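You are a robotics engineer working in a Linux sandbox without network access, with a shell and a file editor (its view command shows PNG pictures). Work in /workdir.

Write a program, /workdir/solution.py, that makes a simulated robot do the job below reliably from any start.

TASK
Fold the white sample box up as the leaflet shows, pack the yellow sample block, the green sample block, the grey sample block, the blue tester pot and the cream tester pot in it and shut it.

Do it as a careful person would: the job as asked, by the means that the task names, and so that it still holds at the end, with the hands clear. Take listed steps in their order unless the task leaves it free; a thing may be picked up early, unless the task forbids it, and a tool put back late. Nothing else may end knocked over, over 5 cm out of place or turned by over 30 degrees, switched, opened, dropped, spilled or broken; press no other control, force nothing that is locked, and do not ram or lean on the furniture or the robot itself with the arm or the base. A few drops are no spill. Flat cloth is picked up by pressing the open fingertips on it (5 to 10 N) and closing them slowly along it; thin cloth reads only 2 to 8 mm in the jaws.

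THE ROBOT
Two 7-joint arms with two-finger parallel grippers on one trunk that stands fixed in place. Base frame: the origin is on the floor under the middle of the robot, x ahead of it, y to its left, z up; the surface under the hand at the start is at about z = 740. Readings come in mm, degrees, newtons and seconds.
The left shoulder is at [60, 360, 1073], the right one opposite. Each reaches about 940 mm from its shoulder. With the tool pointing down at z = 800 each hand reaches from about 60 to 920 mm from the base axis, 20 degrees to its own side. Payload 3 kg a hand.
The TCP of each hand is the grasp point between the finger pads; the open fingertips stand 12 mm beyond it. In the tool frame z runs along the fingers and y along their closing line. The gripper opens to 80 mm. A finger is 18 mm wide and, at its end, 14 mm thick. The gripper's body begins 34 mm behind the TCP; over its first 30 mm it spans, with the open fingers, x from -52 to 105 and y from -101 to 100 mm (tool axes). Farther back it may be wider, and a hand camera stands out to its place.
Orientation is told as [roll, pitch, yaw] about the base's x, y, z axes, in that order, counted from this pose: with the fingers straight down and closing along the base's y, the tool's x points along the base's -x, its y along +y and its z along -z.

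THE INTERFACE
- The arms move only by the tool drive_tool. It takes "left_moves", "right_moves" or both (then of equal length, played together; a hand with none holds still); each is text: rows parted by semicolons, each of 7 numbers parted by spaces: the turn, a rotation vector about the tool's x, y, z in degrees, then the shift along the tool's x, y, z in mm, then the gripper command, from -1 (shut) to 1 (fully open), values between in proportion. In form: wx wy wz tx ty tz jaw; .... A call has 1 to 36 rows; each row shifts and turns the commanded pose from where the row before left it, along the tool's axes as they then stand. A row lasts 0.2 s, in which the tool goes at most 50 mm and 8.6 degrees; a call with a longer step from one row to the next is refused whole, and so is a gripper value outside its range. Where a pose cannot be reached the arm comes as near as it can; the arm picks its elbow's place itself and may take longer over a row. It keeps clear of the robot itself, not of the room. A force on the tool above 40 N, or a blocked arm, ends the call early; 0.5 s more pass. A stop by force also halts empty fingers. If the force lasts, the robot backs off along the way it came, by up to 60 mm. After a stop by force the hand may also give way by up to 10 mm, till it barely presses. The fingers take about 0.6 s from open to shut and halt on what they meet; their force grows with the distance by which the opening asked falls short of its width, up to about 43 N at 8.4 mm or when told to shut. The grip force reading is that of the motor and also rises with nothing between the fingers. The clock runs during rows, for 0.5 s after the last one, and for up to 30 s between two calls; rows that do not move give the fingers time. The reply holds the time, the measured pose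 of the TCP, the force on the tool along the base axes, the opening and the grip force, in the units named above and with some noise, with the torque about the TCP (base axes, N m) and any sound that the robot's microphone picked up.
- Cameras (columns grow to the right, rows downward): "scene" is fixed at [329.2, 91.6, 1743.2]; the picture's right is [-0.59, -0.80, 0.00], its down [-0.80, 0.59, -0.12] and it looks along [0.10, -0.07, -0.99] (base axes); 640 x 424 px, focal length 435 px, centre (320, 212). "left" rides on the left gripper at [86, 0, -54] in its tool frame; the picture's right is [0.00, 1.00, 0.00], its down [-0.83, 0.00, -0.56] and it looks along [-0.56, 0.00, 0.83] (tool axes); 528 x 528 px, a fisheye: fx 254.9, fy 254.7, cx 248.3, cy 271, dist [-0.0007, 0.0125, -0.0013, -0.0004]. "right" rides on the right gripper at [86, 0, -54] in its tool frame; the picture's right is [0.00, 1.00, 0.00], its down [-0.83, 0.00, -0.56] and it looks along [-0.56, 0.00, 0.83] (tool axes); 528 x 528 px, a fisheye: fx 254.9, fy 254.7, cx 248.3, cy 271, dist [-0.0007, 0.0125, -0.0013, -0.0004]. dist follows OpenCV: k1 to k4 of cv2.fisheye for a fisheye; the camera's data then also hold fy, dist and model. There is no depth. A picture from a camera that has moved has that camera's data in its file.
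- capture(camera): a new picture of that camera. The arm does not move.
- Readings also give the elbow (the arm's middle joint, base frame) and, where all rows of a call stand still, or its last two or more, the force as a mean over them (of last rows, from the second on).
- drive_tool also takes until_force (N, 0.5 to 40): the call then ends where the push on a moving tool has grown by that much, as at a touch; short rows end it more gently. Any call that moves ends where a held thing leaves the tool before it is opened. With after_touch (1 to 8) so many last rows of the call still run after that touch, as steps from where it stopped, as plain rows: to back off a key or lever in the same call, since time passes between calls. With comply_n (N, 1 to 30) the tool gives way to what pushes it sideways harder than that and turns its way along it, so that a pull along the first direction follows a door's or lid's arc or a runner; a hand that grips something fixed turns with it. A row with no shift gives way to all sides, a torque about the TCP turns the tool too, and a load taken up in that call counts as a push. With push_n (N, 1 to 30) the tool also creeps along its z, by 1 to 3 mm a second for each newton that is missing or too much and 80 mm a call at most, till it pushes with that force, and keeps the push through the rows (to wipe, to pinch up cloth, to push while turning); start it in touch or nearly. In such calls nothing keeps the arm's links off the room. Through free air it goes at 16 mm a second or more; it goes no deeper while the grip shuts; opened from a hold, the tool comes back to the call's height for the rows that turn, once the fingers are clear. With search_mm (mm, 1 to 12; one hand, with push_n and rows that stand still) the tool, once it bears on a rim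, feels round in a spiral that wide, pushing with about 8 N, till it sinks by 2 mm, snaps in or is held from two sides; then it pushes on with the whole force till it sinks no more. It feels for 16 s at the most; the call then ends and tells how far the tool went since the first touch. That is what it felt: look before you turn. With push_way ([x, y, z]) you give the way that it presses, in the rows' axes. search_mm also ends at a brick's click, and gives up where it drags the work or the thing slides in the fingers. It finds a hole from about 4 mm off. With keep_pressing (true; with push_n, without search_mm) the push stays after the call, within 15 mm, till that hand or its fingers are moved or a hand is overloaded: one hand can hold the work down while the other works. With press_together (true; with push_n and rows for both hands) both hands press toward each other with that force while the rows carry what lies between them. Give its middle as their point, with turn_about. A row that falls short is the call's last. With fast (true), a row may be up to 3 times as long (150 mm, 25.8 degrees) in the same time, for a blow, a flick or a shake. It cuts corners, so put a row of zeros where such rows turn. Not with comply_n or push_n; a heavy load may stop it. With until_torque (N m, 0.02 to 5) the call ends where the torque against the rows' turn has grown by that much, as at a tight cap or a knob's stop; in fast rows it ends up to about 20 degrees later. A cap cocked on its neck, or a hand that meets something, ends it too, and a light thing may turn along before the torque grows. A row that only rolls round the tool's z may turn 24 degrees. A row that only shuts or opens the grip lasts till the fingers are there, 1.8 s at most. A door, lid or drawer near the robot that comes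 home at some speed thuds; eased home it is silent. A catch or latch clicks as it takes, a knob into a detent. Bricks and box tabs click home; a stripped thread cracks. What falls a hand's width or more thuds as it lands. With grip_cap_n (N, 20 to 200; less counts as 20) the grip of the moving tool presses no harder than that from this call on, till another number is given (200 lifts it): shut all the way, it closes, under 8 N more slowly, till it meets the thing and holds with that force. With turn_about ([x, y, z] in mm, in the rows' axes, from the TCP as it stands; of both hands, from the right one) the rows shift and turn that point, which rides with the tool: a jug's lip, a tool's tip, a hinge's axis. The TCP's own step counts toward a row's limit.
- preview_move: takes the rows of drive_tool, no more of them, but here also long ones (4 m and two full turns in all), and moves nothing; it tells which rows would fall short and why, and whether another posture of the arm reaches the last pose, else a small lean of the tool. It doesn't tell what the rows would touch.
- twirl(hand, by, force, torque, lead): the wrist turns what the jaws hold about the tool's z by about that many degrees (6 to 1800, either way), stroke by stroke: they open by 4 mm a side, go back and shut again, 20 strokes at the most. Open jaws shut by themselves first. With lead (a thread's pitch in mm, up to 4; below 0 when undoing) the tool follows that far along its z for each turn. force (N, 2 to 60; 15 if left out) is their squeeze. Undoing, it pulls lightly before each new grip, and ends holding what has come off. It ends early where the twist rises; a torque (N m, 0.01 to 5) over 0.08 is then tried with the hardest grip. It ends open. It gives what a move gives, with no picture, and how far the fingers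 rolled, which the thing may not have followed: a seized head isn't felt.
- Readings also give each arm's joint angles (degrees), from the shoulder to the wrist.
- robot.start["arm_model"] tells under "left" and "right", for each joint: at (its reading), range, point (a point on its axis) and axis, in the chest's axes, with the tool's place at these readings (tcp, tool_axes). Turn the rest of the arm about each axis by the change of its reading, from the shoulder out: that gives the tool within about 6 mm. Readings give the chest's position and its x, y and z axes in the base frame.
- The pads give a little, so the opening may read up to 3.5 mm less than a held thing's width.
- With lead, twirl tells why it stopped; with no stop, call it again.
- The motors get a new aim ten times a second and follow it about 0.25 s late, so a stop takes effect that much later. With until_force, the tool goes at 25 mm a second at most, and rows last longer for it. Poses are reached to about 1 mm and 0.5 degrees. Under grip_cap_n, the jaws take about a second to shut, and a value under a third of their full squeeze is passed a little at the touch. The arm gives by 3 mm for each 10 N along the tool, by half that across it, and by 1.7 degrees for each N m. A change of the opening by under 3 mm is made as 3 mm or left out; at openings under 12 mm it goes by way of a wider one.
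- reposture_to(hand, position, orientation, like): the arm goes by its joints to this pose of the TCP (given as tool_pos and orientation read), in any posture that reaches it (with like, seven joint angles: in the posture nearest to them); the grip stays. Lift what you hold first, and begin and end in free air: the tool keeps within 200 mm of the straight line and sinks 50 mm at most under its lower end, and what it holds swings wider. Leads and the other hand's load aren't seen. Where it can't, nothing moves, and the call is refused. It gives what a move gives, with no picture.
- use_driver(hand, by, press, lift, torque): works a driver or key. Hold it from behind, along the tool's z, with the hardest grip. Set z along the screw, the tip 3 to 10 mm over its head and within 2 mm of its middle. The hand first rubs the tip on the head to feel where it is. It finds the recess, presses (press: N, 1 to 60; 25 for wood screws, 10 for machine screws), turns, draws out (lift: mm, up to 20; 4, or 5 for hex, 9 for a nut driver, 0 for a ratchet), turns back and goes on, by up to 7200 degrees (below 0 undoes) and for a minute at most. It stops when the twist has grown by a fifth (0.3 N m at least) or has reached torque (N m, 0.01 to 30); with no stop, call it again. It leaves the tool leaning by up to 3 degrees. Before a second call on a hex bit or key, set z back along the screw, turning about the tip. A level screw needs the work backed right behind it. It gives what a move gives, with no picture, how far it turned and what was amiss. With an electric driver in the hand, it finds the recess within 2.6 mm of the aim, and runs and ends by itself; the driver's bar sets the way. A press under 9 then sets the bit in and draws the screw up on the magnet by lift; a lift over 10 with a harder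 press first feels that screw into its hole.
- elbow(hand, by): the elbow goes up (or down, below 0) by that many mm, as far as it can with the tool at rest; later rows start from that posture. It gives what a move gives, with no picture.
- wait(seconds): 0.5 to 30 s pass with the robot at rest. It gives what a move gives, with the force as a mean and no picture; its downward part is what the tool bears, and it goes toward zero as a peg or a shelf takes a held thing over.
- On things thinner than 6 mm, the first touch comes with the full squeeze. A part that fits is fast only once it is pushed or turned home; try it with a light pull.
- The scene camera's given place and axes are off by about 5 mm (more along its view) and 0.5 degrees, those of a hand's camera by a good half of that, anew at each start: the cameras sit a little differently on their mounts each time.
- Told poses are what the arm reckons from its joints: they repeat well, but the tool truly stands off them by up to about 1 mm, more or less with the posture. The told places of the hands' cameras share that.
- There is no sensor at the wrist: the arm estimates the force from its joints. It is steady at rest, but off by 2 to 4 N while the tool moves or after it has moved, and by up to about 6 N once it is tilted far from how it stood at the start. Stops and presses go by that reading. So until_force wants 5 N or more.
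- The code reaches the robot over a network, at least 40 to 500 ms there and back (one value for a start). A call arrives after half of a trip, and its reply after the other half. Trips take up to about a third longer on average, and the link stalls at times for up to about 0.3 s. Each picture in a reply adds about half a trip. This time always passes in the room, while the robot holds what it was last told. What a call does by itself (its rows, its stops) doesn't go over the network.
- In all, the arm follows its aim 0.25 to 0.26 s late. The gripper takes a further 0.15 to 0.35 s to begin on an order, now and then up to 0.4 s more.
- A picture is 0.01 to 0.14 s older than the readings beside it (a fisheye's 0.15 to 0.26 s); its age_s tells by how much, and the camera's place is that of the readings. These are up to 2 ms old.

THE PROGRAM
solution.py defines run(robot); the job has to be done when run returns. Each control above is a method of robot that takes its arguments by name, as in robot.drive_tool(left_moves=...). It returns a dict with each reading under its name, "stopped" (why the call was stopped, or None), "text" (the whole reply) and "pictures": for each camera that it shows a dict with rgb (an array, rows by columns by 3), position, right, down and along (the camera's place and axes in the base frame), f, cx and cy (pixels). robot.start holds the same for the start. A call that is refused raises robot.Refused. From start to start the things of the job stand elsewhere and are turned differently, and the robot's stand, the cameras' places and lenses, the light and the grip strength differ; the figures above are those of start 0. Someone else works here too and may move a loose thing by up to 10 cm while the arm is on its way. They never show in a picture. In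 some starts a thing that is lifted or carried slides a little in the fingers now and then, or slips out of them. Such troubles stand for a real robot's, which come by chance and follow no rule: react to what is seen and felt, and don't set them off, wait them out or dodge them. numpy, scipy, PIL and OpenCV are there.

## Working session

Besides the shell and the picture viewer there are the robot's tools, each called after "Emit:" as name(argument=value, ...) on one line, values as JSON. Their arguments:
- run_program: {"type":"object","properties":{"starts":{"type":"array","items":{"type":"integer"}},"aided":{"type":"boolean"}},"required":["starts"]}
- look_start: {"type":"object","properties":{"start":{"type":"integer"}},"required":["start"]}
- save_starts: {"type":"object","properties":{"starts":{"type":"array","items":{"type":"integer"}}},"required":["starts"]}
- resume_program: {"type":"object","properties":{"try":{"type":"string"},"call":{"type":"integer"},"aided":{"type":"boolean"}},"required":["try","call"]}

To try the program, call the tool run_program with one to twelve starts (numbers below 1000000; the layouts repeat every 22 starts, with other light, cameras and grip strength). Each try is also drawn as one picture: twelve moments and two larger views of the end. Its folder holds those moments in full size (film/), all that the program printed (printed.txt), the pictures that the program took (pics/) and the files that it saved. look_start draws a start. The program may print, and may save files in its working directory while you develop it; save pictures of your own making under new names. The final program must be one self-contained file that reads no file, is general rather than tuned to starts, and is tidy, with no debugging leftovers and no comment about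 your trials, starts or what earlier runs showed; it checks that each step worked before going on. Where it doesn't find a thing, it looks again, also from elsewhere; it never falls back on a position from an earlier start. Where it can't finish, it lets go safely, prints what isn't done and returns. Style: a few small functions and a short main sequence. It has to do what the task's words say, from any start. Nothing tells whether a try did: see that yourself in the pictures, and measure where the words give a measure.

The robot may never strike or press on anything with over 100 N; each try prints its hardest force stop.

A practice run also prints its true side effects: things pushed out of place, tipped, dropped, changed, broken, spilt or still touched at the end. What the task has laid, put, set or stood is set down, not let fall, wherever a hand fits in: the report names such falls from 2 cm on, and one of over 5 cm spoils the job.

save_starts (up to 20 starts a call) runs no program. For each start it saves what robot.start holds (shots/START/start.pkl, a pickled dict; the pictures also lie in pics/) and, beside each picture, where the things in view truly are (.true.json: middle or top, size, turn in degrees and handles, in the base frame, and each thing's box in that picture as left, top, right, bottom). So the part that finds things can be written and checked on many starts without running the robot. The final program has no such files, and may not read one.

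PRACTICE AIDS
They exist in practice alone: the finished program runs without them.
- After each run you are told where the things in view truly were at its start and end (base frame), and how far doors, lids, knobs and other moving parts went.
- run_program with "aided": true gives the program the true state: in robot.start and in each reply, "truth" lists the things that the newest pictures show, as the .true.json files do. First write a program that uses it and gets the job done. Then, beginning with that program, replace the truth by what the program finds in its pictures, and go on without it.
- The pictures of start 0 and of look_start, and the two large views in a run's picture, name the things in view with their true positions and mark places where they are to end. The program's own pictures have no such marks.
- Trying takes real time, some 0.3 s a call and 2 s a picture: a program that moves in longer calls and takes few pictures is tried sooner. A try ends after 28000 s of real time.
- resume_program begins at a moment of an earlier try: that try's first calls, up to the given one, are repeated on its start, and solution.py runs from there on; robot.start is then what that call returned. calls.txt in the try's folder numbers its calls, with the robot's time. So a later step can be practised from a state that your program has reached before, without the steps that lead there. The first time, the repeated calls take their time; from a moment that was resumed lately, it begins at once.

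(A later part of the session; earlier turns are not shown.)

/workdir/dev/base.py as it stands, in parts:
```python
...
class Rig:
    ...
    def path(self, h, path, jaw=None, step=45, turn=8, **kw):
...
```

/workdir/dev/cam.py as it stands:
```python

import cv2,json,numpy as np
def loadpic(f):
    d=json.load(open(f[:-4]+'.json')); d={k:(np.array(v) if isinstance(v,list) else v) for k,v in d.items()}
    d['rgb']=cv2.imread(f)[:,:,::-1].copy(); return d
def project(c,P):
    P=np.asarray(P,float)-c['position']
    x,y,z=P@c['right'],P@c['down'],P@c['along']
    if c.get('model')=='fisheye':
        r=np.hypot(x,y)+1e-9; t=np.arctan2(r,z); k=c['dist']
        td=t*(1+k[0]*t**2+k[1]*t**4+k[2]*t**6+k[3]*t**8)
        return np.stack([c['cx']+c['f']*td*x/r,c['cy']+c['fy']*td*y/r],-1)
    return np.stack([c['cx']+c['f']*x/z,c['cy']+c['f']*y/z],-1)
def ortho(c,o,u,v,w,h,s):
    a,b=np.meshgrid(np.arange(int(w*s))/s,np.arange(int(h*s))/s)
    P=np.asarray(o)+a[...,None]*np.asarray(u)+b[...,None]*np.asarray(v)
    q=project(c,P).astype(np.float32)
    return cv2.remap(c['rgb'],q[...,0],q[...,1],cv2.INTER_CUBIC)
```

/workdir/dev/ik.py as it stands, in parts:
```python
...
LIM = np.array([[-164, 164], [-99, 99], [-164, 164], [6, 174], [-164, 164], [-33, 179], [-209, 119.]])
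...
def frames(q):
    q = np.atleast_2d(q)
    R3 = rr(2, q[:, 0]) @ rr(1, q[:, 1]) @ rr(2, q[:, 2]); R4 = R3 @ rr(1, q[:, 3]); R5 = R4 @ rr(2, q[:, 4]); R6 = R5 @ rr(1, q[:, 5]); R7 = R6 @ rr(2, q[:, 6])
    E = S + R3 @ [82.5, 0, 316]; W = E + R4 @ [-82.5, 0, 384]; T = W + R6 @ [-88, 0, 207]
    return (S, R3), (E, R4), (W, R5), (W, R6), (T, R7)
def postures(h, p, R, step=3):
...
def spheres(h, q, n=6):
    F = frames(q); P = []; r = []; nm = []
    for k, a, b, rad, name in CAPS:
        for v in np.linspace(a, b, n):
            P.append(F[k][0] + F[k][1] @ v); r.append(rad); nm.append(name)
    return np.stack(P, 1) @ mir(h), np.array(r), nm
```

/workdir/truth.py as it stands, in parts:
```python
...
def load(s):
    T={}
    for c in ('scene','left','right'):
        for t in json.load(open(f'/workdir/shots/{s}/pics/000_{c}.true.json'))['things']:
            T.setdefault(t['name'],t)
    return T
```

Emit:
resume_program(try="026_start4", call=139, aided=true)

```text
start 4: the program ran to its end; ended at 430 s after 54 calls; force stops 5, the hardest at 42 N; side effects: none; picture: runs/027_start4/film.png
truly, at the start (base frame, mm): white sample box middle [427.0, 6.0, 742.0], turned -2.0 degrees; yellow sample block middle [610.0, 242.0, 749.0], turned 153.0 degrees; white sample box inside top [427.0, 8.0, 743.0], turned -2.0 degrees; green sample block middle [634.0, 125.0, 749.0], turned -52.0 degrees; grey sample block middle [612.0, -97.0, 749.0], turned 76.0 degrees; blue tester pot middle [544.0, -192.0, 749.0], turned -110.0 degrees; cream tester pot middle [615.0, -207.0, 749.0], turned 18.0 degrees; white sample box right lid wing middle [531.0, 210.0, 741.0], turned to 0.0 degrees (shut 90.0, open 0.0); white sample box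 lid middle [435.0, 211.0, 741.0], turned to 0.1 degrees (shut 90.0, open 0.0); white sample box right back ear middle [536.0, 106.0, 742.0], turned to -0.0 degrees (shut 90.0, open 0.0); white sample box lid flap middle [440.0, 306.0, 741.0], turned to -0.0 degrees (shut 90.0, open 0.0); white sample box back wall middle [431.0, 111.0, 742.0], turned to -0.1 degrees (shut 90.0, open 0.0); white sample box left lid wing middle [341.0, 218.0, 741.0], turned to 0.0 degrees (shut 90.0, open 0.0); white sample box left back ear middle [326.0, 115.0, 742.0], turned to -0.0 degrees (shut 90.0, open 0.0); white sample box right side middle [532.0, 1.0, 742.0], turned to -0.0 degrees (shut 90.0, open 0.0); white sample box right front ear middle [527.0, -106.0, 742.0], turned to 0.0 degrees (shut 90.0, open 0.0)
truly, at the end (base frame, mm): white sample box middle [436.0, 7.0, 741.0], turned -3.0 degrees; yellow sample block middle [595.0, 246.0, 749.0], turned 154.0 degrees; white sample box inside top [436.0, 9.0, 743.0], turned -3.0 degrees; green sample block middle [634.0, 125.0, 749.0], turned -52.0 degrees; grey sample block middle [612.0, -97.0, 749.0], turned 76.0 degrees; blue tester pot middle [544.0, -192.0, 749.0], turned -110.0 degrees; cream tester pot middle [615.0, -207.0, 749.0], turned 18.0 degrees; white sample box left lid wing middle [353.0, 221.0, 742.0], turned to 0.0 degrees (shut 90.0, open 0.0); white sample box back wall middle [442.0, 112.0, 741.0], turned to -0.0 degrees (shut 90.0, open 0.0); white sample box lid middle [448.0, 212.0, 741.0], turned to 0.0 degrees (shut 90.0, open 0.0); white sample box left back ear middle [385.0, 92.0, 766.0], turned to 83.3 degrees (shut 90.0, open 0.0); white sample box right back ear middle [496.0, 84.0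, 766.0], turned to 85.2 degrees (shut 90.0, open 0.0); white sample box lid flap middle [453.0, 308.0, 742.0], turned to 0.1 degrees (shut 90.0, open 0.0); white sample box right lid wing middle [543.0, 210.0, 742.0], turned to 0.1 degrees (shut 90.0, open 0.0); white sample box left side middle [354.0, 12.0, 765.0], turned to 88.6 degrees (shut 90.0, open 0.0); white sample box right side middle [518.0, 3.0, 765.0], turned to 88.6 degrees (shut 90.0, open 0.0)
truly, parts that move: white sample box right lid wing turns from 90 (shut) to 0 (open) degrees: 0 at the start, 0 to 0.1 on the way, 0.1 at the end; white sample box lid turns from 90 (shut) to 0 (open) degrees: 0.1 at the start, 0 to 0.1 on the way, 0 at the end; white sample box right back ear turns from 90 (shut) to 0 (open) degrees: -0 at the start, -0 to 85.2 on the way, 85.2 at the end; white sample box lid flap turns from 90 (shut) to 0 (open) degrees: -0 at the start, -0 to 0.1 on the way, 0.1 at the end; white sample box back wall turns from 90 (shut) to 0 (open) degrees: -0.1 at the start, -0.1 to -0 on the way, -0 at the end; white sample box left lid wing turns from 90 (shut) to 0 (open) degrees: 0 at the start, 0 to 0.1 on the way, 0 at the end; white sample box left back ear turns from 90 (shut) to 0 (open) degrees: -0 at the start, -0 to 83.3 on the way, 83.3 at the end; white sample box right side turns from 90 (shut) to 0 (open) degrees: -0 at the start, -0 to 88.6 on the way, 88.6 at the end
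start BOX ([429.0, 3.0, 742.0], -3.0, 0) wt=76 iw=103 fw=90 rs=88 ls=88 rbe=85 lbe=83
  >> stopped in row 4 (left hand): the force on the tool passed its limit at 40 N (the readings are from after the stop); the commanded pose is now the measured one
  >> left hand out of reach, approached as far as the arm can: row 3 (row 3: the arm would meet the other arm; short by 4.0 mm and 0.0 degrees)
  >> left hand out of reach, approached as far as the arm can: row 5 (row 5: the arm would meet the other arm; short by 3.0 mm and 0.0 degrees)
scoop z0 17.9 edge 42.2 pre 9.7 f 4.9 end 0.6
  >> stopped in row 4 (left hand): the force on the tool passed its limit at 40 N (the readings are from after the stop); the commanded pose is now the measured one
scooped BOX ([430.0, 5.0, 742.0], -3.0, 0) lbe=83 rbe=85 ls=89 rs=89
  >> stopped in row 1 (left hand): the force on the tool passed its limit at 40 N (the readings are from after the stop); the commanded pose is now the measured one
  >> stopped in row 4 (left hand): the force on the tool passed its limit at 42 N (the readings are from after the stop); the commanded pose is now the measured one
over [1.8 1.1 4.6]
  >> left hand out of reach, approached as far as the arm can: row 1 (row 1: the arm would meet the other arm; short by 6.0 mm and 0.0 degrees)
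wing gap 46 BOX ([431.0, 5.0, 741.0], -3.0, 0) lbe=83 rbe=85 ls=89 rs=89
  >> stopped in row 4 (left hand): the force on the tool passed its limit at 40 N (the readings are from after the stop); the commanded pose is now the measured one
scoop z0 3.3 edge 20.4 pre 7.4 f 2.6 end -1.9
scooped BOX ([436.0, 7.0, 742.0], -3.0, 0) lbe=83 rbe=85 ls=89 rs=89
over [ 0.6 -1.2 -0.3]
  >> left hand out of reach, approached as far as the arm can: row 7 (row 7: the arm would meet the robot's body; short by 13.0 mm and 0.0 degrees)
  >> left hand out of reach, approached as far as the arm can: row 1 (row 1: the arm would meet the robot's body; short by 39.0 mm and 0.0 degrees)
wing gap 16 BOX ([436.0, 7.0, 741.0], -3.0, 0) lbe=83 rbe=85 ls=89 rs=89
end BOX ([436.0, 7.0, 741.0], -3.0, 0) lbe=83 rbe=85 ls=89 rs=89
```

```bash
cd /workdir; ls runs/027_start4/pics | grep png | head -30 | tr '\n' ' '; python3 -c "
import cv2,glob,numpy as np
f=sorted(glob.glob('runs/027_start4/pics/*.png'))
print(f[:6])
im=[cv2.imread(x) for x in f if 'left' in x or 'right' in x]
cv2.imwrite('v/a.png',np.vstack([np.hstack(im[0:3]),np.hstack(im[7:10])]) if len(im)>9 else np.hstack(im[:3]))
"
```

```text
171_right.png 177_left.png 178_right.png 179_left.png 180_right.png 181_scene.png 193_left.png 194_right.png 195_scene.png 202_left.png 203_right.png 204_scene.png 214_left.png 215_right.png 216_scene.png 223_left.png 224_right.png 225_scene.png 227_left.png 228_right.png 229_scene.png ['runs/027_start4/pics/171_right.png', 'runs/027_start4/pics/177_left.png', 'runs/027_start4/pics/178_right.png', 'runs/027_start4/pics/179_left.png', 'runs/027_start4/pics/180_right.png', 'runs/027_start4/pics/181_scene.png']
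```

View /workdir/v/a.png

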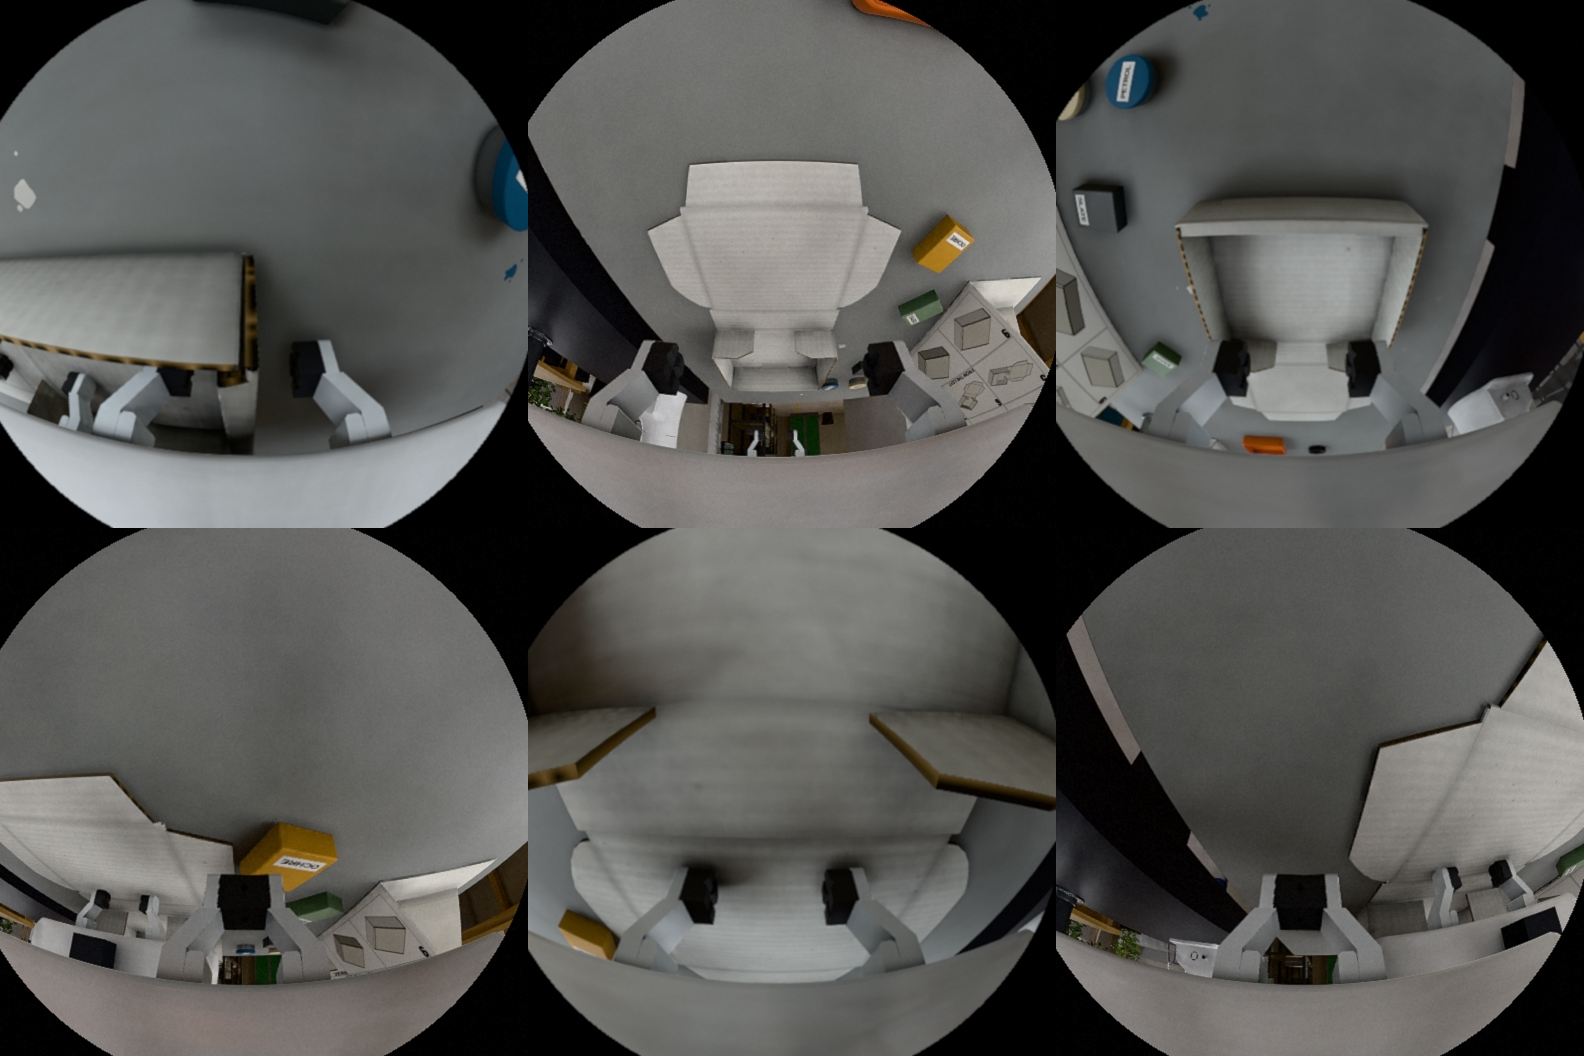

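```bash
cd /workdir
cat > dev/map.py <<'E'
import sys; sys.path[:0]=['.','dev']
import numpy as np,cv2,truth
from cam import *
ims=[]
for s in (1,5,12,13,20,16,21,7):
    c=loadpic(f'shots/{s}/pics/000_scene.png')
    im=ortho(c,[1000,600,740],[0,-1,0],[-1,0,0],1200,800,.4)[:,:,::-1].copy()
    for x in range(200,1001,100): cv2.putText(im,str(x),(0,int((1000-x)*.4)+4),0,.35,(0,255,255))
    for y in range(-400,601,200): cv2.putText(im,str(y),(int((600-y)*.4)-10,315),0,.35,(0,255,255))
    cv2.putText(im,'s%d'%s,(430,20),0,.6,(0,0,255),2)
    ims.append(im)
    T=truth.load(s); print(s,[(n[:14],[int(v) for v in (t.get('centre') or t.get('top'))[:2]],int(t.get('yaw',0))) for n,t in T.items() if not n.startswith('white sample box ') and 'block' not in n and 'pot' not in n])
cv2.imwrite('v/a.png',np.vstack([np.hstack(ims[0:4]),np.hstack(ims[4:8])]))
E
python3 dev/map.py
```

```text
1 [('white sample b', [734, 64], 164), ('leaflet', [356, 133], 85)]
5 [('white sample b', [734, 27], 0), ('sprayer pump b', [396, -393], 120)]
12 [('white sample b', [732, 26], -2), ('leaflet', [352, -15], 98), ('utility room d', [284, 491], 0), ('sprayer pump b', [346, -493], 120)]
13 [('white sample b', [710, -209], 9), ('leaflet', [349, 36], 92)]
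20 [('white sample b', [744, 167], -10), ('leaflet', [351, 144], 93), ('sprayer pump b', [346, -343], 120)]
16 [('white sample b', [470, 126], -161), ('leaflet', [829, -31], -94)]
21 [('white sample b', [441, -51], 159), ('sprayer pump b', [854, 343], -60), ('orange scrap t', [590, 430], -90)]
7 [('white sample b', [373, 95], -168), ('sprayer pump b', [804, 493], -60), ('orange scrap t', [540, 580], -90), ('utility room d', [866, -491], 0), ('worn piston se', [420, 620], -90)]
```

View /workdir/v/a.png

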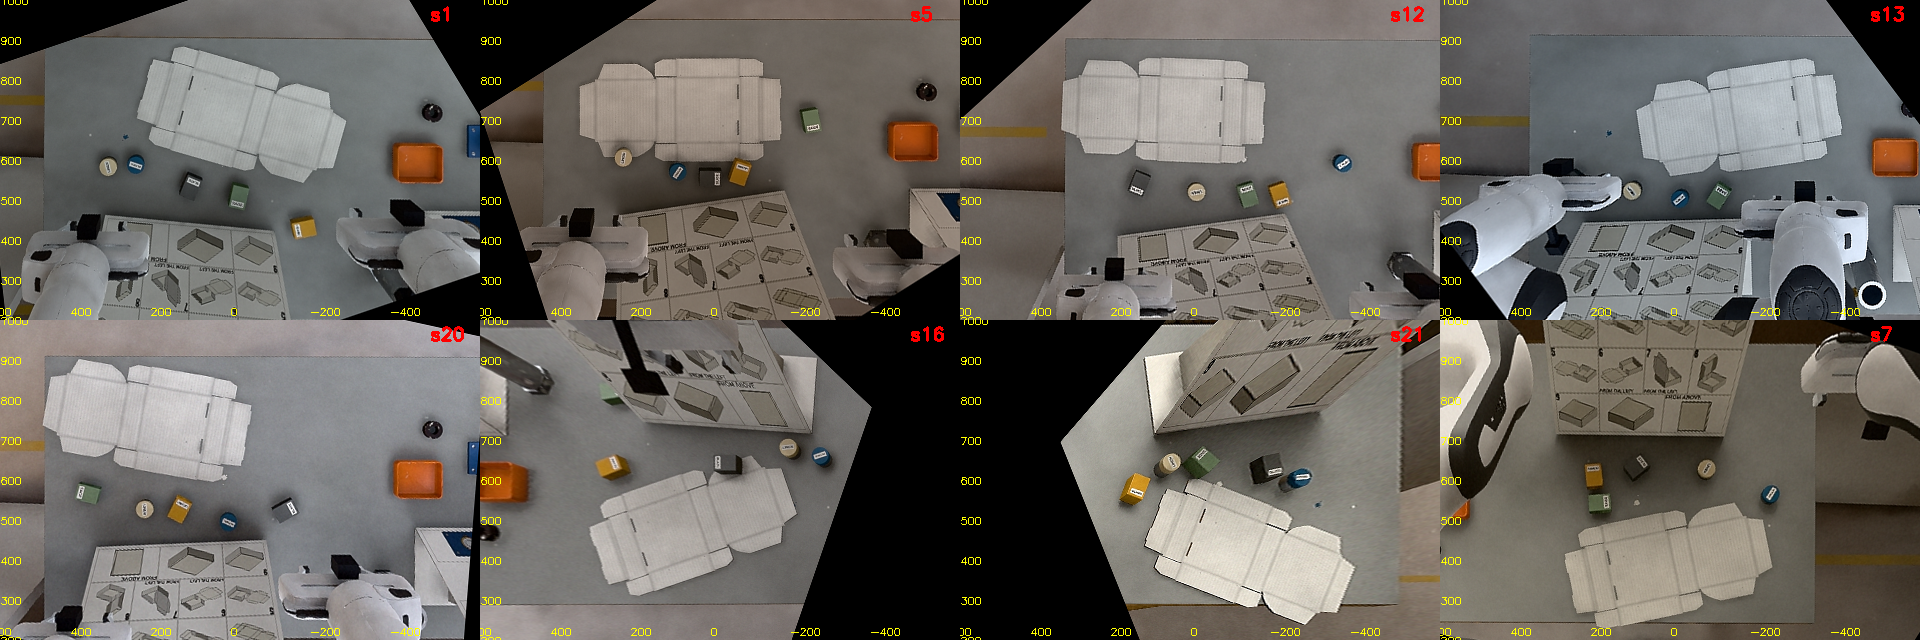

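```bash
cd /workdir; cat > dev/core.py <<'E'
import re
import numpy as np
import cv2
from scipy.spatial.transform import Rotation as Rot

np.set_printoptions(precision=1, suppress=True, linewidth=200)
X, Y, Z = np.eye(3)
DOWN = np.diag([-1.0, 1.0, -1.0])
TABLE = 740.0
TIP = 12.0


class Trouble(Exception):
    pass


def rot(axis, deg):
    return Rot.from_rotvec(np.multiply.outer(np.radians(deg), axis)).as_matrix()


def cs(deg):
    return np.cos(np.radians(deg)), np.sin(np.radians(deg))


class Frame:
    def __init__(self, x, y, yaw, side=1):
        self.x, self.y, self.yaw, self.side = x, y, yaw, side
        self.flip = np.diag([1.0, side, 1.0])
        self.axes = rot(Z, yaw) @ self.flip

    def __call__(self, x, y, z=0):
        return np.array([self.x, self.y, TABLE]) + self.axes @ np.array([x, y, z], float)

    def local(self, point):
        return (np.asarray(point) - self(0, 0)) @ self.axes

    def pose(self, point, turn, tool=(0, 0, TIP)):
        R = self.axes @ turn @ DOWN @ self.flip
        return self(*point) - R @ self.flip @ np.array(tool, float), R


def stance(yaw, lean=0, tilt=0):
    return rot(Y, tilt) @ rot(X, lean) @ rot(Z, yaw)


def above(pose, by):
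    return pose[0] + by * Z, pose[1]


class Arm:
    def __init__(self, robot, name):
        self.robot, self.name = robot, name
        self.take(robot.start)
        self.aim, self.jaw = self.pose, self.width

    def take(self, reply):
        read = lambda key: np.array(reply[f'{self.name}_{key}'], float)
        self.pose = read('tool_pos'), Rot.from_euler('xyz', read('orientation'), degrees=True).as_matrix() @ DOWN
        self.force, self.width, self.joints = read('wrist_force'), float(read('gripper_width')), read('joint angles')
        LAST[0] = reply
        for l in reply['text'].split('\n'):
            if not l.startswith(('left_', 'right_', 'time_s', 'chest', 'left joints', 'right joints', 'stops so')) and 'as much as was asked' not in l and reply is not self.robot.start:
                print('  >>', l[:150])
        return reply

    def rows(self, poses, step):
        (p0, R0), rows = self.aim, []
        for p, R in poses:
            turn = Rot.from_matrix(R0.T @ R).as_rotvec(degrees=True)
            n = int(np.ceil(max(1, np.linalg.norm(p - p0) / step, np.linalg.norm(turn) / 8.4)))
            for k in range(n):
                shift = (R0 @ rot(turn, k / n)).T @ (p - p0) / n
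                rows.append((' '.join('%.3f' % v for v in (*turn / n, *shift, min(1, self.jaw / 40 - 1))),
                             (p0 + (p - p0) * (k + 1) / n, R0 @ rot(turn, (k + 1) / n))))
            p0, R0 = p, R
        return rows

    def move(self, *poses, jaw=None, step=45, **options):
        self.jaw = self.jaw if jaw is None else jaw
        while poses:
            rows = self.rows(poses, step)
            batch, poses = rows[:36], [pose for _, pose in rows[36:]]
            reply = self.take(self.robot.drive_tool(**{self.name + '_moves': ';'.join(r for r, _ in batch)}, **options))
            self.aim = batch[-1][1]
            if reply['stopped'] or 'out of reach' in reply['text']:
                self.aim = self.pose
                if 'left the tool' in reply['text']:
                    poses = [pose for _, pose in rows[int(re.search(r'in row (\d+)', reply['text'])[1]) - 1:]]
                elif reply['stopped'] and 'until_force' in options and 'its limit' not in reply['text']:
                    return True
                else:
                    raise Trouble(f'the {self.name} arm was held up')
        return False

    def grip(self, jaw, **options):
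        self.move(*[self.aim] * 3, jaw=jaw, **options)

    def touch(self, pose, force=5):
        return self.move(pose, step=2, until_force=force)

    def rise(self, height):
        self.take(self.robot.wait(seconds=0.5))
        self.aim = self.pose
        self.move(above(self.aim, max(0, TABLE + TIP + height - self.aim[0][2])))
        self.aim = self.pose

    def settle(self, pose, out=420):
        p, R = pose
        Q = postures(self.name, p, R)
        E = frames(Q)[1][0]
        margin = np.minimum(Q - LIM[:, 0], LIM[:, 1] - Q).min(1)
        q = Q[np.argmin(np.abs(E[:, 1] + out) + 1000 * (E[:, 2] < 1100) + 1000 * (Q[:, 5] < 5) + 1000 * (np.abs(Q[:, 4]) > 120) + 20 * np.maximum(0, 12 - margin))]
        self.take(self.robot.reposture_to(hand=self.name, position=p.tolist(), like=q.tolist(),
                                          orientation=Rot.from_matrix(R @ DOWN).as_euler('xyz', degrees=True).tolist()))
        self.aim = self.pose


LAST = [None]


def gap():
    A, ra, na = spheres('left', np.array(LAST[0]['left_joint angles'])); Bq, rb, nb = spheres('right', np.array(LAST[0]['right_joint angles']))
    return round((np.linalg.norm(A[0][:, None] - Bq[0][None], axis=2) - ra[:, None] - rb[None]).min())


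def tru(robot, cams=('left', 'right', 'scene')):
    T = {}
    for c in cams:
        T.update({t['name']: t for t in robot.capture(camera=c)['truth']})
    return T


def hinges(robot, tag='', cams=('left', 'right', 'scene')):
    T = tru(robot, cams)
    b = T.get('white sample box')
    print(tag, 'gap', gap(), 'BOX', b and (b['centre'], b['yaw'], b['tilt']), ' '.join('%s=%.0f' % (''.join(w[0] for w in n[17:].split()), t['now']) for n, t in sorted(T.items()) if n.startswith('white sample box') and abs(t.get('now', 0)) > .5))
    return T


def low_corner(turn):
    return 9 * np.sign(round(turn[2, 0], 3))


def hold(arm, box, x, y, turn, jaw, force=22):
    spot = box.pose((x, y, 3), turn, (low_corner(turn), 0, TIP))
    arm.move(above(spot, 70), above(spot, 7), jaw=jaw)
    if not arm.touch(above(spot, -6), 6):
        raise Trouble('found nothing to hold down')
    arm.move(*[arm.aim] * 5, push_n=force, keep_pressing=True)


class Panel:
    def __init__(self, box, crease, out, width, turn):
        self.box, self.crease, self.out, self.width = box, np.array([*crease, 0.0]), np.array([*out, 0.0]), width
        self.turn = rot(np.cross(Z, self.out), 2.7) @ turn
        self.edge = np.array([low_corner(turn), 40 * np.sign(turn[:, 1] @ self.out), TIP])

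    def at(self, u, z):
        return self.box.pose(self.crease + self.out * u + Z * z, self.turn, self.edge)

    def behind(self, angle, radius):
        c, s = cs(angle)
        return self.at(radius * c + 1.5 * s, 1.5 + radius * s - 1.5 * c)

    def read(self, arm):
        p, R = arm.pose
        d = self.box.local(p + R @ self.box.flip @ self.edge) - self.crease
        return d @ self.out, d[2]


def scoop(arm, panel, top=45, give=5.0):
    L = panel.width
    arm.move(panel.at(L + 8, 65), panel.at(L + 8, 7), jaw=80)
    arm.touch(panel.at(L + 8, -4))
    z0 = panel.read(arm)[1]
    aim = L - give - 1
    for _ in range(4):
        arm.move(panel.at(aim, z0 - 1.5), step=4)
        e = panel.read(arm)[0]
        if e - aim > give - .5:
            break
        aim -= 1.3 * (give - e + aim)
    pre = e - aim + 2
    e += 2
    u = panel.box.axes @ panel.out
    f = arm.force @ u
    def arc(a):
        c, s = cs(a)
        return panel.at(e - L + (L - pre) * c, z0 + (L - pre + pre * c) * s)
    A = np.degrees(np.cumsum([1.6, 2.4] + [3.3] * 60) / L)
    arm.move(*[arc(a) for a in A[A < top + 2]])
    c, s = cs(top)
    print('scoop z0 %.1f edge %.1f pre %.1f f %.1f end %.1f' % (z0, e, pre, f, arm.force @ (u * c + Z * s)))
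    arm.move(panel.at((L + 6) * c, (L + 6) * s), panel.at(L + 8, (L + 6) * s), step=10)


def lift(panel, low, end=80):
    L = panel.width
    return [panel.at((L - 4) * cs(a)[0], max(3, (L - 3) * cs(a)[1] - low - 5 * a / 90)) for a in range(10, end + 1, 7)]


def overbend(arm, panel, peak, dwell):
    L = panel.width
    arm.move(panel.at(L + 8, 3))
    arm.move(*lift(panel, 6), *[panel.behind(a, L - 9) for a in [*range(90, peak, 8), peak]], step=8)
    print('over', arm.force, panel.read(arm))
    arm.robot.wait(seconds=dwell)
    arm.move(*[panel.behind(a, L - 9) for a in range(peak, 70, -20)], panel.at(15, L + 15), step=15)
E
cat > dev/t18.py <<'E'
def run(robot):
    B = Frame(429, 3, -3)
    F, K = Arm(robot, 'right'), Arm(robot, 'left')
    F.rise(150); K.rise(150)
    I = Frame(610, 242, 153 - 180)
    K.move(I.pose((0, 0, 150), stance(0)))
    hinges(robot, 'look', ('left',))
    K.move(I.pose((0, 0, 3), stance(0)), jaw=80); K.grip(0, grip_cap_n=20); print(K.width)
    J = Frame(610, 335, 0)
    K.move(I.pose((0, 0, 40), stance(0)), J.pose((0, 0, 40), stance(0)), J.pose((0, 0, 3.5), stance(0))); K.grip(80); K.rise(150)
    RK = stance(-90, -15)
    K.settle(B.pose((0, 290, 190), RK))
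    F.settle(B.pose((0, 100, 190), stance(90)))
    hold(F, B, 0, 150, stance(90), 44)
    for s in (1, -1):
        K.move(B.pose((s * 80, 290, 80), RK))
        P = Panel(B, (s * 77, 232), (s, 0), 38, RK)
        scoop(K, P)
        hinges(robot, 'scooped', ('left',))
        overbend(K, P, 165, 15)
        K.move(B.pose((s * 60, 290, 80), RK))
        hinges(robot, 'wing', ('left',))
    F.rise(100)
    hinges(robot, 'end')
E
cat > mk <<'E'
cat dev/core.py dev/ik.py dev/$1.py > solution.py
E
chmod +x mk; ./mk t18
```

```text
(no output)
```

Emit:
resume_program(try="026_start4", call=139, aided=true)

```text
start 4: the program crashed; ended at 367 s after 19 calls; force stops 0; side effects: sample box lid is still touched; picture: runs/028_start4/film.png
truly, at the start (base frame, mm): white sample box middle [427.0, 6.0, 742.0], turned -2.0 degrees; yellow sample block middle [610.0, 242.0, 749.0], turned 153.0 degrees; white sample box inside top [427.0, 8.0, 743.0], turned -2.0 degrees; green sample block middle [634.0, 125.0, 749.0], turned -52.0 degrees; grey sample block middle [612.0, -97.0, 749.0], turned 76.0 degrees; blue tester pot middle [544.0, -192.0, 749.0], turned -110.0 degrees; cream tester pot middle [615.0, -207.0, 749.0], turned 18.0 degrees; white sample box right lid wing middle [531.0, 210.0, 741.0], turned to 0.0 degrees (shut 90.0, open 0.0); white sample box lid middle [435.0, 211.0, 741.0], turned to 0.1 degrees (shut 90.0, open 0.0); white sample box right back ear middle [536.0, 106.0, 742.0], turned to -0.0 degrees (shut 90.0, open 0.0); white sample box lid flap middle [440.0, 306.0, 741.0], turned to -0.0 degrees (shut 90.0, open 0.0); white sample box back wall middle [431.0, 111.0, 742.0], turned to -0.1 degrees (shut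 90.0, open 0.0); white sample box left lid wing middle [341.0, 218.0, 741.0], turned to 0.0 degrees (shut 90.0, open 0.0); white sample box left back ear middle [326.0, 115.0, 742.0], turned to -0.0 degrees (shut 90.0, open 0.0); white sample box right side middle [532.0, 1.0, 742.0], turned to -0.0 degrees (shut 90.0, open 0.0); white sample box right front ear middle [527.0, -106.0, 742.0], turned to 0.0 degrees (shut 90.0, open 0.0)
truly, at the end (base frame, mm): white sample box middle [429.0, 3.0, 742.0], turned -3.0 degrees; yellow sample block middle [612.0, 334.0, 749.0], turned -180.0 degrees; white sample box inside top [429.0, 5.0, 743.0], turned -3.0 degrees; green sample block middle [634.0, 125.0, 749.0], turned -52.0 degrees; grey sample block middle [612.0, -97.0, 749.0], turned 76.0 degrees; blue tester pot middle [544.0, -192.0, 749.0], turned -110.0 degrees; cream tester pot middle [615.0, -207.0, 749.0], turned 18.0 degrees; white sample box back wall middle [435.0, 108.0, 741.0], turned to -0.0 degrees (shut 90.0, open 0.0); white sample box lid middle [440.0, 208.0, 741.0], turned to 0.0 degrees (shut 90.0, open 0.0); white sample box left back ear middle [378.0, 87.0, 766.0], turned to 83.3 degrees (shut 90.0, open 0.0); white sample box right back ear middle [489.0, 81.0, 766.0], turned to 85.2 degrees (shut 90.0, open 0.0); white sample box right lid wing middle [535.0, 206.0, 742.0], turned to 0.1 degrees (shut 90.0, open 0.0); white sample box left lid wing middle [345.0, 217.0, 742.0], turned to 0.1 degrees (shut 90.0, open 0.0); white sample box lid flap middle [445.0, 304.0, 742.0], turned to 0.1 degrees (shut 90.0, open 0.0); white sample box left side middle [347.0, 8.0, 765.0], turned to 88.5 degrees (shut 90.0, open 0.0); white sample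 box right side middle [511.0, -1.0, 765.0], turned to 88.6 degrees (shut 90.0, open 0.0)
truly, parts that move: white sample box right lid wing turns from 90 (shut) to 0 (open) degrees: 0 at the start, 0 to 0.1 on the way, 0.1 at the end; white sample box lid turns from 90 (shut) to 0 (open) degrees: 0.1 at the start, 0 to 0.1 on the way, 0 at the end; white sample box right back ear turns from 90 (shut) to 0 (open) degrees: -0 at the start, -0 to 85.2 on the way, 85.2 at the end; white sample box lid flap turns from 90 (shut) to 0 (open) degrees: -0 at the start, -0 to 0.1 on the way, 0.1 at the end; white sample box back wall turns from 90 (shut) to 0 (open) degrees: -0.1 at the start, -0.1 to -0 on the way, -0 at the end; white sample box left lid wing turns from 90 (shut) to 0 (open) degrees: 0 at the start, 0 to 0.1 on the way, 0.1 at the end; white sample box left back ear turns from 90 (shut) to 0 (open) degrees: -0 at the start, -0 to 83.3 on the way, 83.3 at the end; white sample box right side turns from 90 (shut) to 0 (open) degrees: -0 at the start, -0 to 88.6 on the way, 88.6 at the end
look gap 188 BOX ([429.0, 3.0, 742.0], -3.0, 0) fw=90 iw=103 lbe=83 ls=88 rbe=85 rfe=90 rs=88 wt=76
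54.6
  >> left hand out of reach, approached as far as the arm can: row 2 (row 2: the arm would meet the other arm; short by 27.0 mm and 1.0 degrees)
  >> the right wrist leant on something, up to 10 N
Traceback (most recent call last):
  File "solution.py", line 267, in run
    scoop(K, P)
    ~~~~~^^^^^^
  File "solution.py", line 173, in scoop
    arm.move(panel.at(L + 8, 65), panel.at(L + 8, 7), jaw=80)
    ~~~~~~~~^^^^^^^^^^^^^^^^^^^^^^^^^^^^^^^^^^^^^^^^^^^^^^^^^
  File "solution.py", line 92, in move
    raise Trouble(f'the {self.name} arm was held up')
<run_path>.Trouble: the left arm was held up
```

```bash
cd /workdir; cat > dev/off.py <<'E'
import sys; sys.path[:0]=['.','dev']
exec(open('dev/core.py').read()); exec(open('dev/ik.py').read())
def pick(h,pose,out=420):
    Q = postures(h, *pose)
    if not len(Q): return None
    E = frames(Q)[1][0]
    margin = np.minimum(Q - LIM[:, 0], LIM[:, 1] - Q).min(1)
    return Q[np.argmin(np.abs(E[:, 1] + out) + 1000 * (E[:, 2] < 1100) + 1000 * (Q[:, 5] < 5) + 1000 * (np.abs(Q[:, 4]) > 120) + 20 * np.maximum(0, 12 - margin))]
def gp(ql,qr):
    A, ra, na = spheres('left', ql); Bq, rb, nb = spheres('right', qr)
    D=np.linalg.norm(A[0][:, None] - Bq[0][None], axis=2) - ra[:, None] - rb[None]
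    i,j=np.unravel_index(D.argmin(),D.shape); return int(D.min()),na[i],nb[j]
E
cat > dev/q.py <<'E'
exec(open('dev/off.py').read())
for xc,yc in ((429,3),(500,0),(500,-80),(500,-140),(640,-80),(640,-140)):
  B=Frame(xc,yc,0)
  for lf,lk in ((0,-15),(0,-25),(5,-20)):
    qf=pick('right',B.pose((0,150,3),stance(90,lf)))
    o=[]
    for s in (1,-1):
        P=Panel(B,(s*77,232),(s,0),38,stance(-90,lk))
        for p in (P.at(46,0),P.at(0,35),P.at(-28,5)):
            q=pick('left',p); o.append(gp(q,qf) if q is not None and qf is not None else None)
    print(xc,yc,lf,lk,' '.join('%d:%s/%s'%v if v else '-' for v in o))
E
python3 dev/q.py
```

```text
429 3 0 -15 -24:plate/l6 -1:plate/l7 19:l7/l7 50:l7/l7 27:l7/l7 19:l7/l7
429 3 0 -25 -13:plate/l7 -20:plate/l7 -32:plate/l7 3:plate/l6 -21:plate/l7 -23:plate/l7
429 3 5 -20 -10:plate/l6 1:plate/l7 -1:plate/l6 -5:plate/l6 -20:plate/l7 -30:plate/l7
500 0 0 -15 -24:plate/l6 -1:plate/l7 19:l7/l7 50:l7/l7 27:l7/l7 19:l7/l7
500 0 0 -25 -12:plate/l7 -12:plate/l7 -17:plate/l7 -13:plate/l7 5:plate/l7 -19:plate/l7
500 0 5 -20 -4:plate/l6 6:plate/l7 14:plate/l6 -9:plate/l6 26:plate/l7 -14:plate/l7
500 -80 0 -15 16:plate/l6 27:l7/l7 19:l7/l7 50:l7/l7 27:l7/l7 19:l7/l7
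500 -80 0 -25 9:plate/l6 20:plate/l7 32:plate/l6 70:l7/l7 49:l7/l7 43:l7/l7
500 -80 5 -20 36:plate/l6 51:plate/l7 44:l7/l7 70:l7/l7 52:l7/l7 44:l7/l7
500 -140 0 -15 47:plate/l6 27:l7/l7 19:l7/l7 50:l7/l7 27:l7/l7 19:l7/l7
500 -140 0 -25 47:plate/l6 49:l7/l7 43:l7/l7 70:l7/l7 49:l7/l7 43:l7/l7
500 -140 5 -20 66:plate/l6 52:l7/l7 44:l7/l7 70:l7/l7 52:l7/l7 44:l7/l7
640 -80 0 -15 10:plate/l6 27:l7/l7 19:l7/l7 50:l7/l7 27:l7/l7 19:l7/l7
640 -80 0 -25 19:plate/l6 31:plate/l7 43:plate/l6 70:l7/l7 49:l7/l7 43:l7/l7
640 -80 5 -20 36:plate/l6 51:plate/l7 44:l7/l7 70:l7/l7 52:l7/l7 44:l7/l7
640 -140 0 -15 29:plate/l6 27:l7/l7 19:l7/l7 50:l7/l7 27:l7/l7 19:l7/l7
640 -140 0 -25 47:plate/l6 49:l7/l7 43:l7/l7 70:l7/l7 49:l7/l7 43:l7/l7
640 -140 5 -20 60:plate/l6 52:l7/l7 44:l7/l7 70:l7/l7 52:l7/l7 44:l7/l7
```

View /workdir/runs/028_start4/film.png

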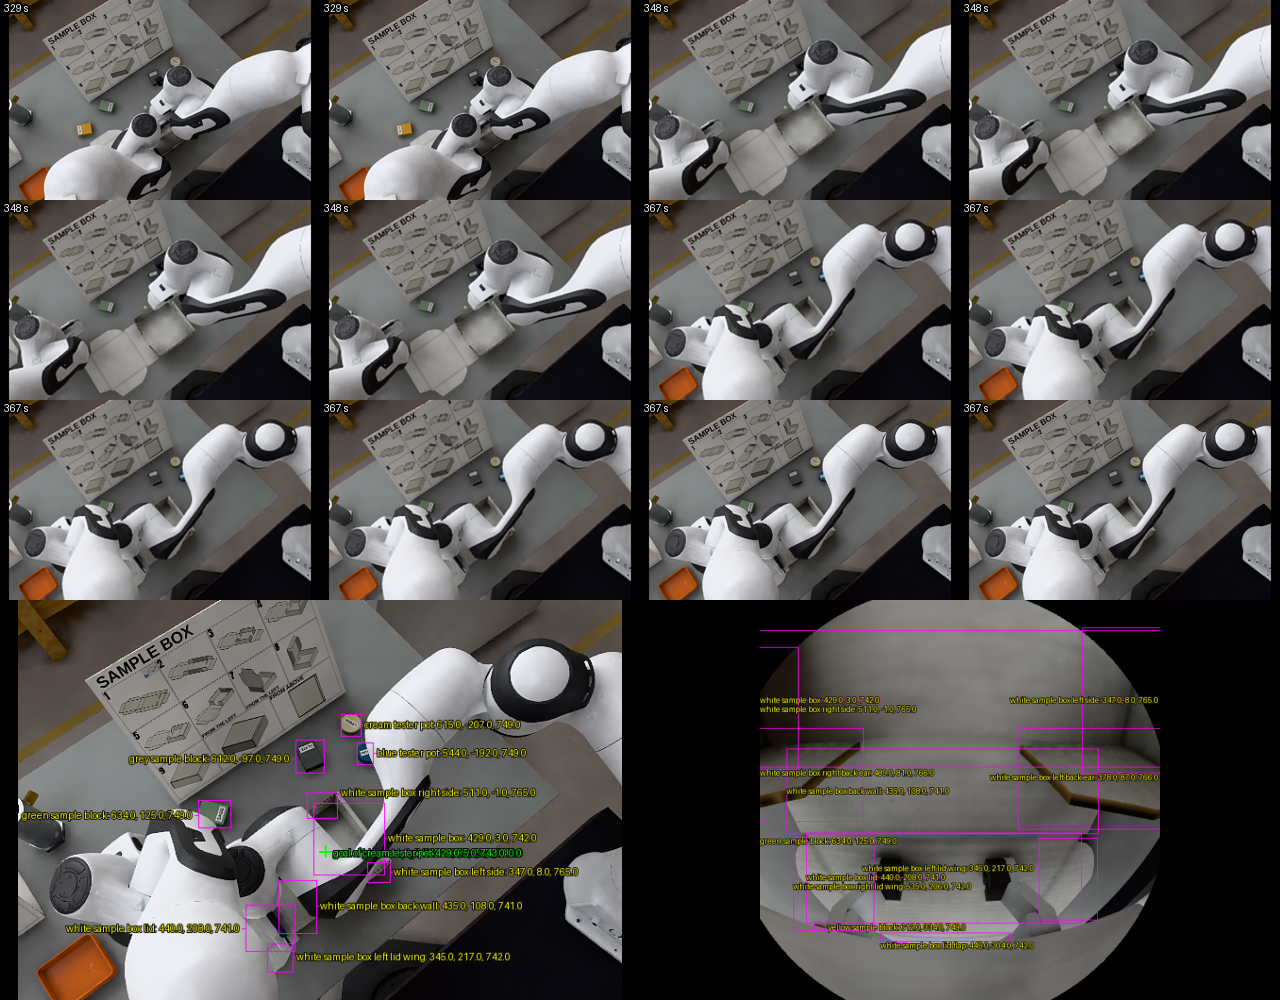

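```bash
cd /workdir; sed -n '140,160p' runs/028_start4/calls.txt | tr '\n' ';'; cat > dev/q.py <<'E'
exec(open('dev/off.py').read())
def tipped(B,a,z=14,yaw=0):
    T=rot(X,-a); return B.pose(np.array([0,81.5,1.5])+T@[0,-159.7,z-1.5],T@stance(yaw))
for xc,yc in ((430,-130),(520,-130),(640,-130),(700,-130)):
  B=Frame(xc,yc,0)
  for yaw in (0,180):
    print(xc,yc,yaw,[None if q is None else q.astype(int).tolist() for q in (pick('left',tipped(B,a,yaw=yaw)) for a in (0,45,92))])
E
python3 dev/q.py
cat > dev/t19.py <<'E'
def tipped(B,a,z=14):
    T=rot(X,-a); return B.pose(np.array([0,81.5,1.5])+T@[0,-159.7,z-1.5],T@stance(0))
def run(robot):
    B = Frame(429, 3, -3)
    F, K = Arm(robot, 'right'), Arm(robot, 'left')
    F.rise(150); K.rise(150)
    F.move(Frame(450,-400,0).pose((0,0,220), stance(90)))
    K.settle(tipped(B,0,190))
    K.move(tipped(B,0,60), tipped(B,0,18), jaw=40); K.grip(0, grip_cap_n=200); print(K.width)
    B = Frame(425, -130, 0)
    K.move(tipped(B,0,18), step=15)
    hinges(robot, 'slid', ('scene',))
    K.move(*[tipped(B,a,18) for a in range(0,93,4)])
    hinges(robot, 'tipped %s %s' % (K.force, LAST[0]['left_ft_torque']))
    robot.wait(seconds=10)
    K.move(*[tipped(B,a,18) for a in range(92,55,-4)])
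    hinges(robot, 'back %s %s' % (K.force, LAST[0]['left_ft_torque']), ('scene',))
    K.grip(40)
    K.move(tipped(B,56,90))
    hinges(robot, 'free')
    RK = stance(-90, -20)
    K.move(B.pose((0, 290, 190), RK))
    K.settle(B.pose((0, 290, 190), RK))
    F.settle(B.pose((0, 165, 230), stance(90)))
    hinges(robot, 'ready')
E
./mk t19
```

```text
140 330.5 s wait;141 332.1 s drive_tool;142 333.3 s wait;143 335.6 s drive_tool;144 337.5 s drive_tool;145 337.7 s capture;146 340.1 s drive_tool;147 342.7 s drive_tool;148 345.4 s drive_tool;149 347.9 s drive_tool;150 349.1 s wait;151 350.6 s drive_tool;152 354.4 s reposture_to;153 359.0 s reposture_to;154 360.8 s drive_tool;155 362.5 s drive_tool;156 364.3 s drive_tool;157 365.9 s drive_tool;158 367.0 s drive_tool;430 -130 0 [[9, 74, 62, 89, -72, 64, 91], [13, 33, 43, 119, 85, 7, -38], [-23, 37, 48, 138, 103, 62, -83]]
430 -130 180 [[9, 74, 62, 89, -72, 64, -89], [114, 55, -69, 123, 119, 64, -203], [-23, 37, 48, 138, 103, 62, 97]]
520 -130 0 [[16, 72, 51, 73, -58, 61, 76], [-22, 78, 68, 109, -75, 22, 76], [-41, 68, 67, 125, 74, 34, -71]]
520 -130 180 [[16, 72, 51, 73, -58, 61, -104], [-22, 78, 68, 109, -75, 22, -104], [-41, 68, 67, 125, 74, 34, 109]]
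640 -130 0 [None, [-13, 76, 64, 89, -42, 25, 46], [-20, 57, 46, 102, 79, 54, -59]]
640 -130 180 [None, [-13, 76, 64, 89, -42, 25, -134], [-42, 98, 77, 108, 12, 24, -206]]
700 -130 0 [None, [-5, 77, 62, 74, -29, 32, 34], [-23, 71, 56, 89, 59, 47, -47]]
700 -130 180 [None, [-5, 77, 62, 74, -29, 32, -146], [-34, 96, 77, 93, 16, 33, -206]]
```

```bash
cd /workdir; cat > dev/t19.py <<'E'
def tip(B, a, press):
    return B.pose(np.array([0, 81.5, 1.5]) + rot(X, -a) @ [0, -164.5 + press, 12], stance(90, 10), (-9, 0, TIP))
def run(robot):
    B = Frame(429, 3, -3)
    F, K = Arm(robot, 'right'), Arm(robot, 'left')
    F.rise(150); K.rise(150)
    wall = lambda B, z: B.pose((0, -78.2, z), stance(0))
    F.settle(wall(B, 190))
    F.move(wall(B, 60), wall(B, 18), jaw=40); F.grip(0, grip_cap_n=200); print(F.width)
    B = Frame(425, -130, 0)
    F.move(wall(B, 18), step=15); F.grip(40); F.rise(100)
    hinges(robot, 'slid', ('scene', 'right'))
    RK = stance(-90, -20)
    K.settle(B.pose((0, 240, 190), RK))
    F.settle(above(tip(B, 0, -15), 180))
    hold(K, B, 0, 240, RK, 80)
    F.move(above(tip(B, 0, -15), 70), tip(B, 0, -8), jaw=0)
    F.move(tip(B, 0, 4.5), step=3); print(F.force)
    for lo, hi in ((0, 15), (15, 45), (45, 92)):
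        F.move(*[tip(B, a, 4.5 if a < 30 else 3.5) for a in np.linspace(lo, hi, 16)[1:]])
        hinges(robot, 'tip %s' % F.force, ('left', 'scene'))
    robot.wait(seconds=10)
    F.move(*[tip(B, a, 2) for a in range(92, 55, -3)], tip(B, 56, -25))
    hinges(robot, 'free')
E
./mk t19
```

```text
(no output)
```

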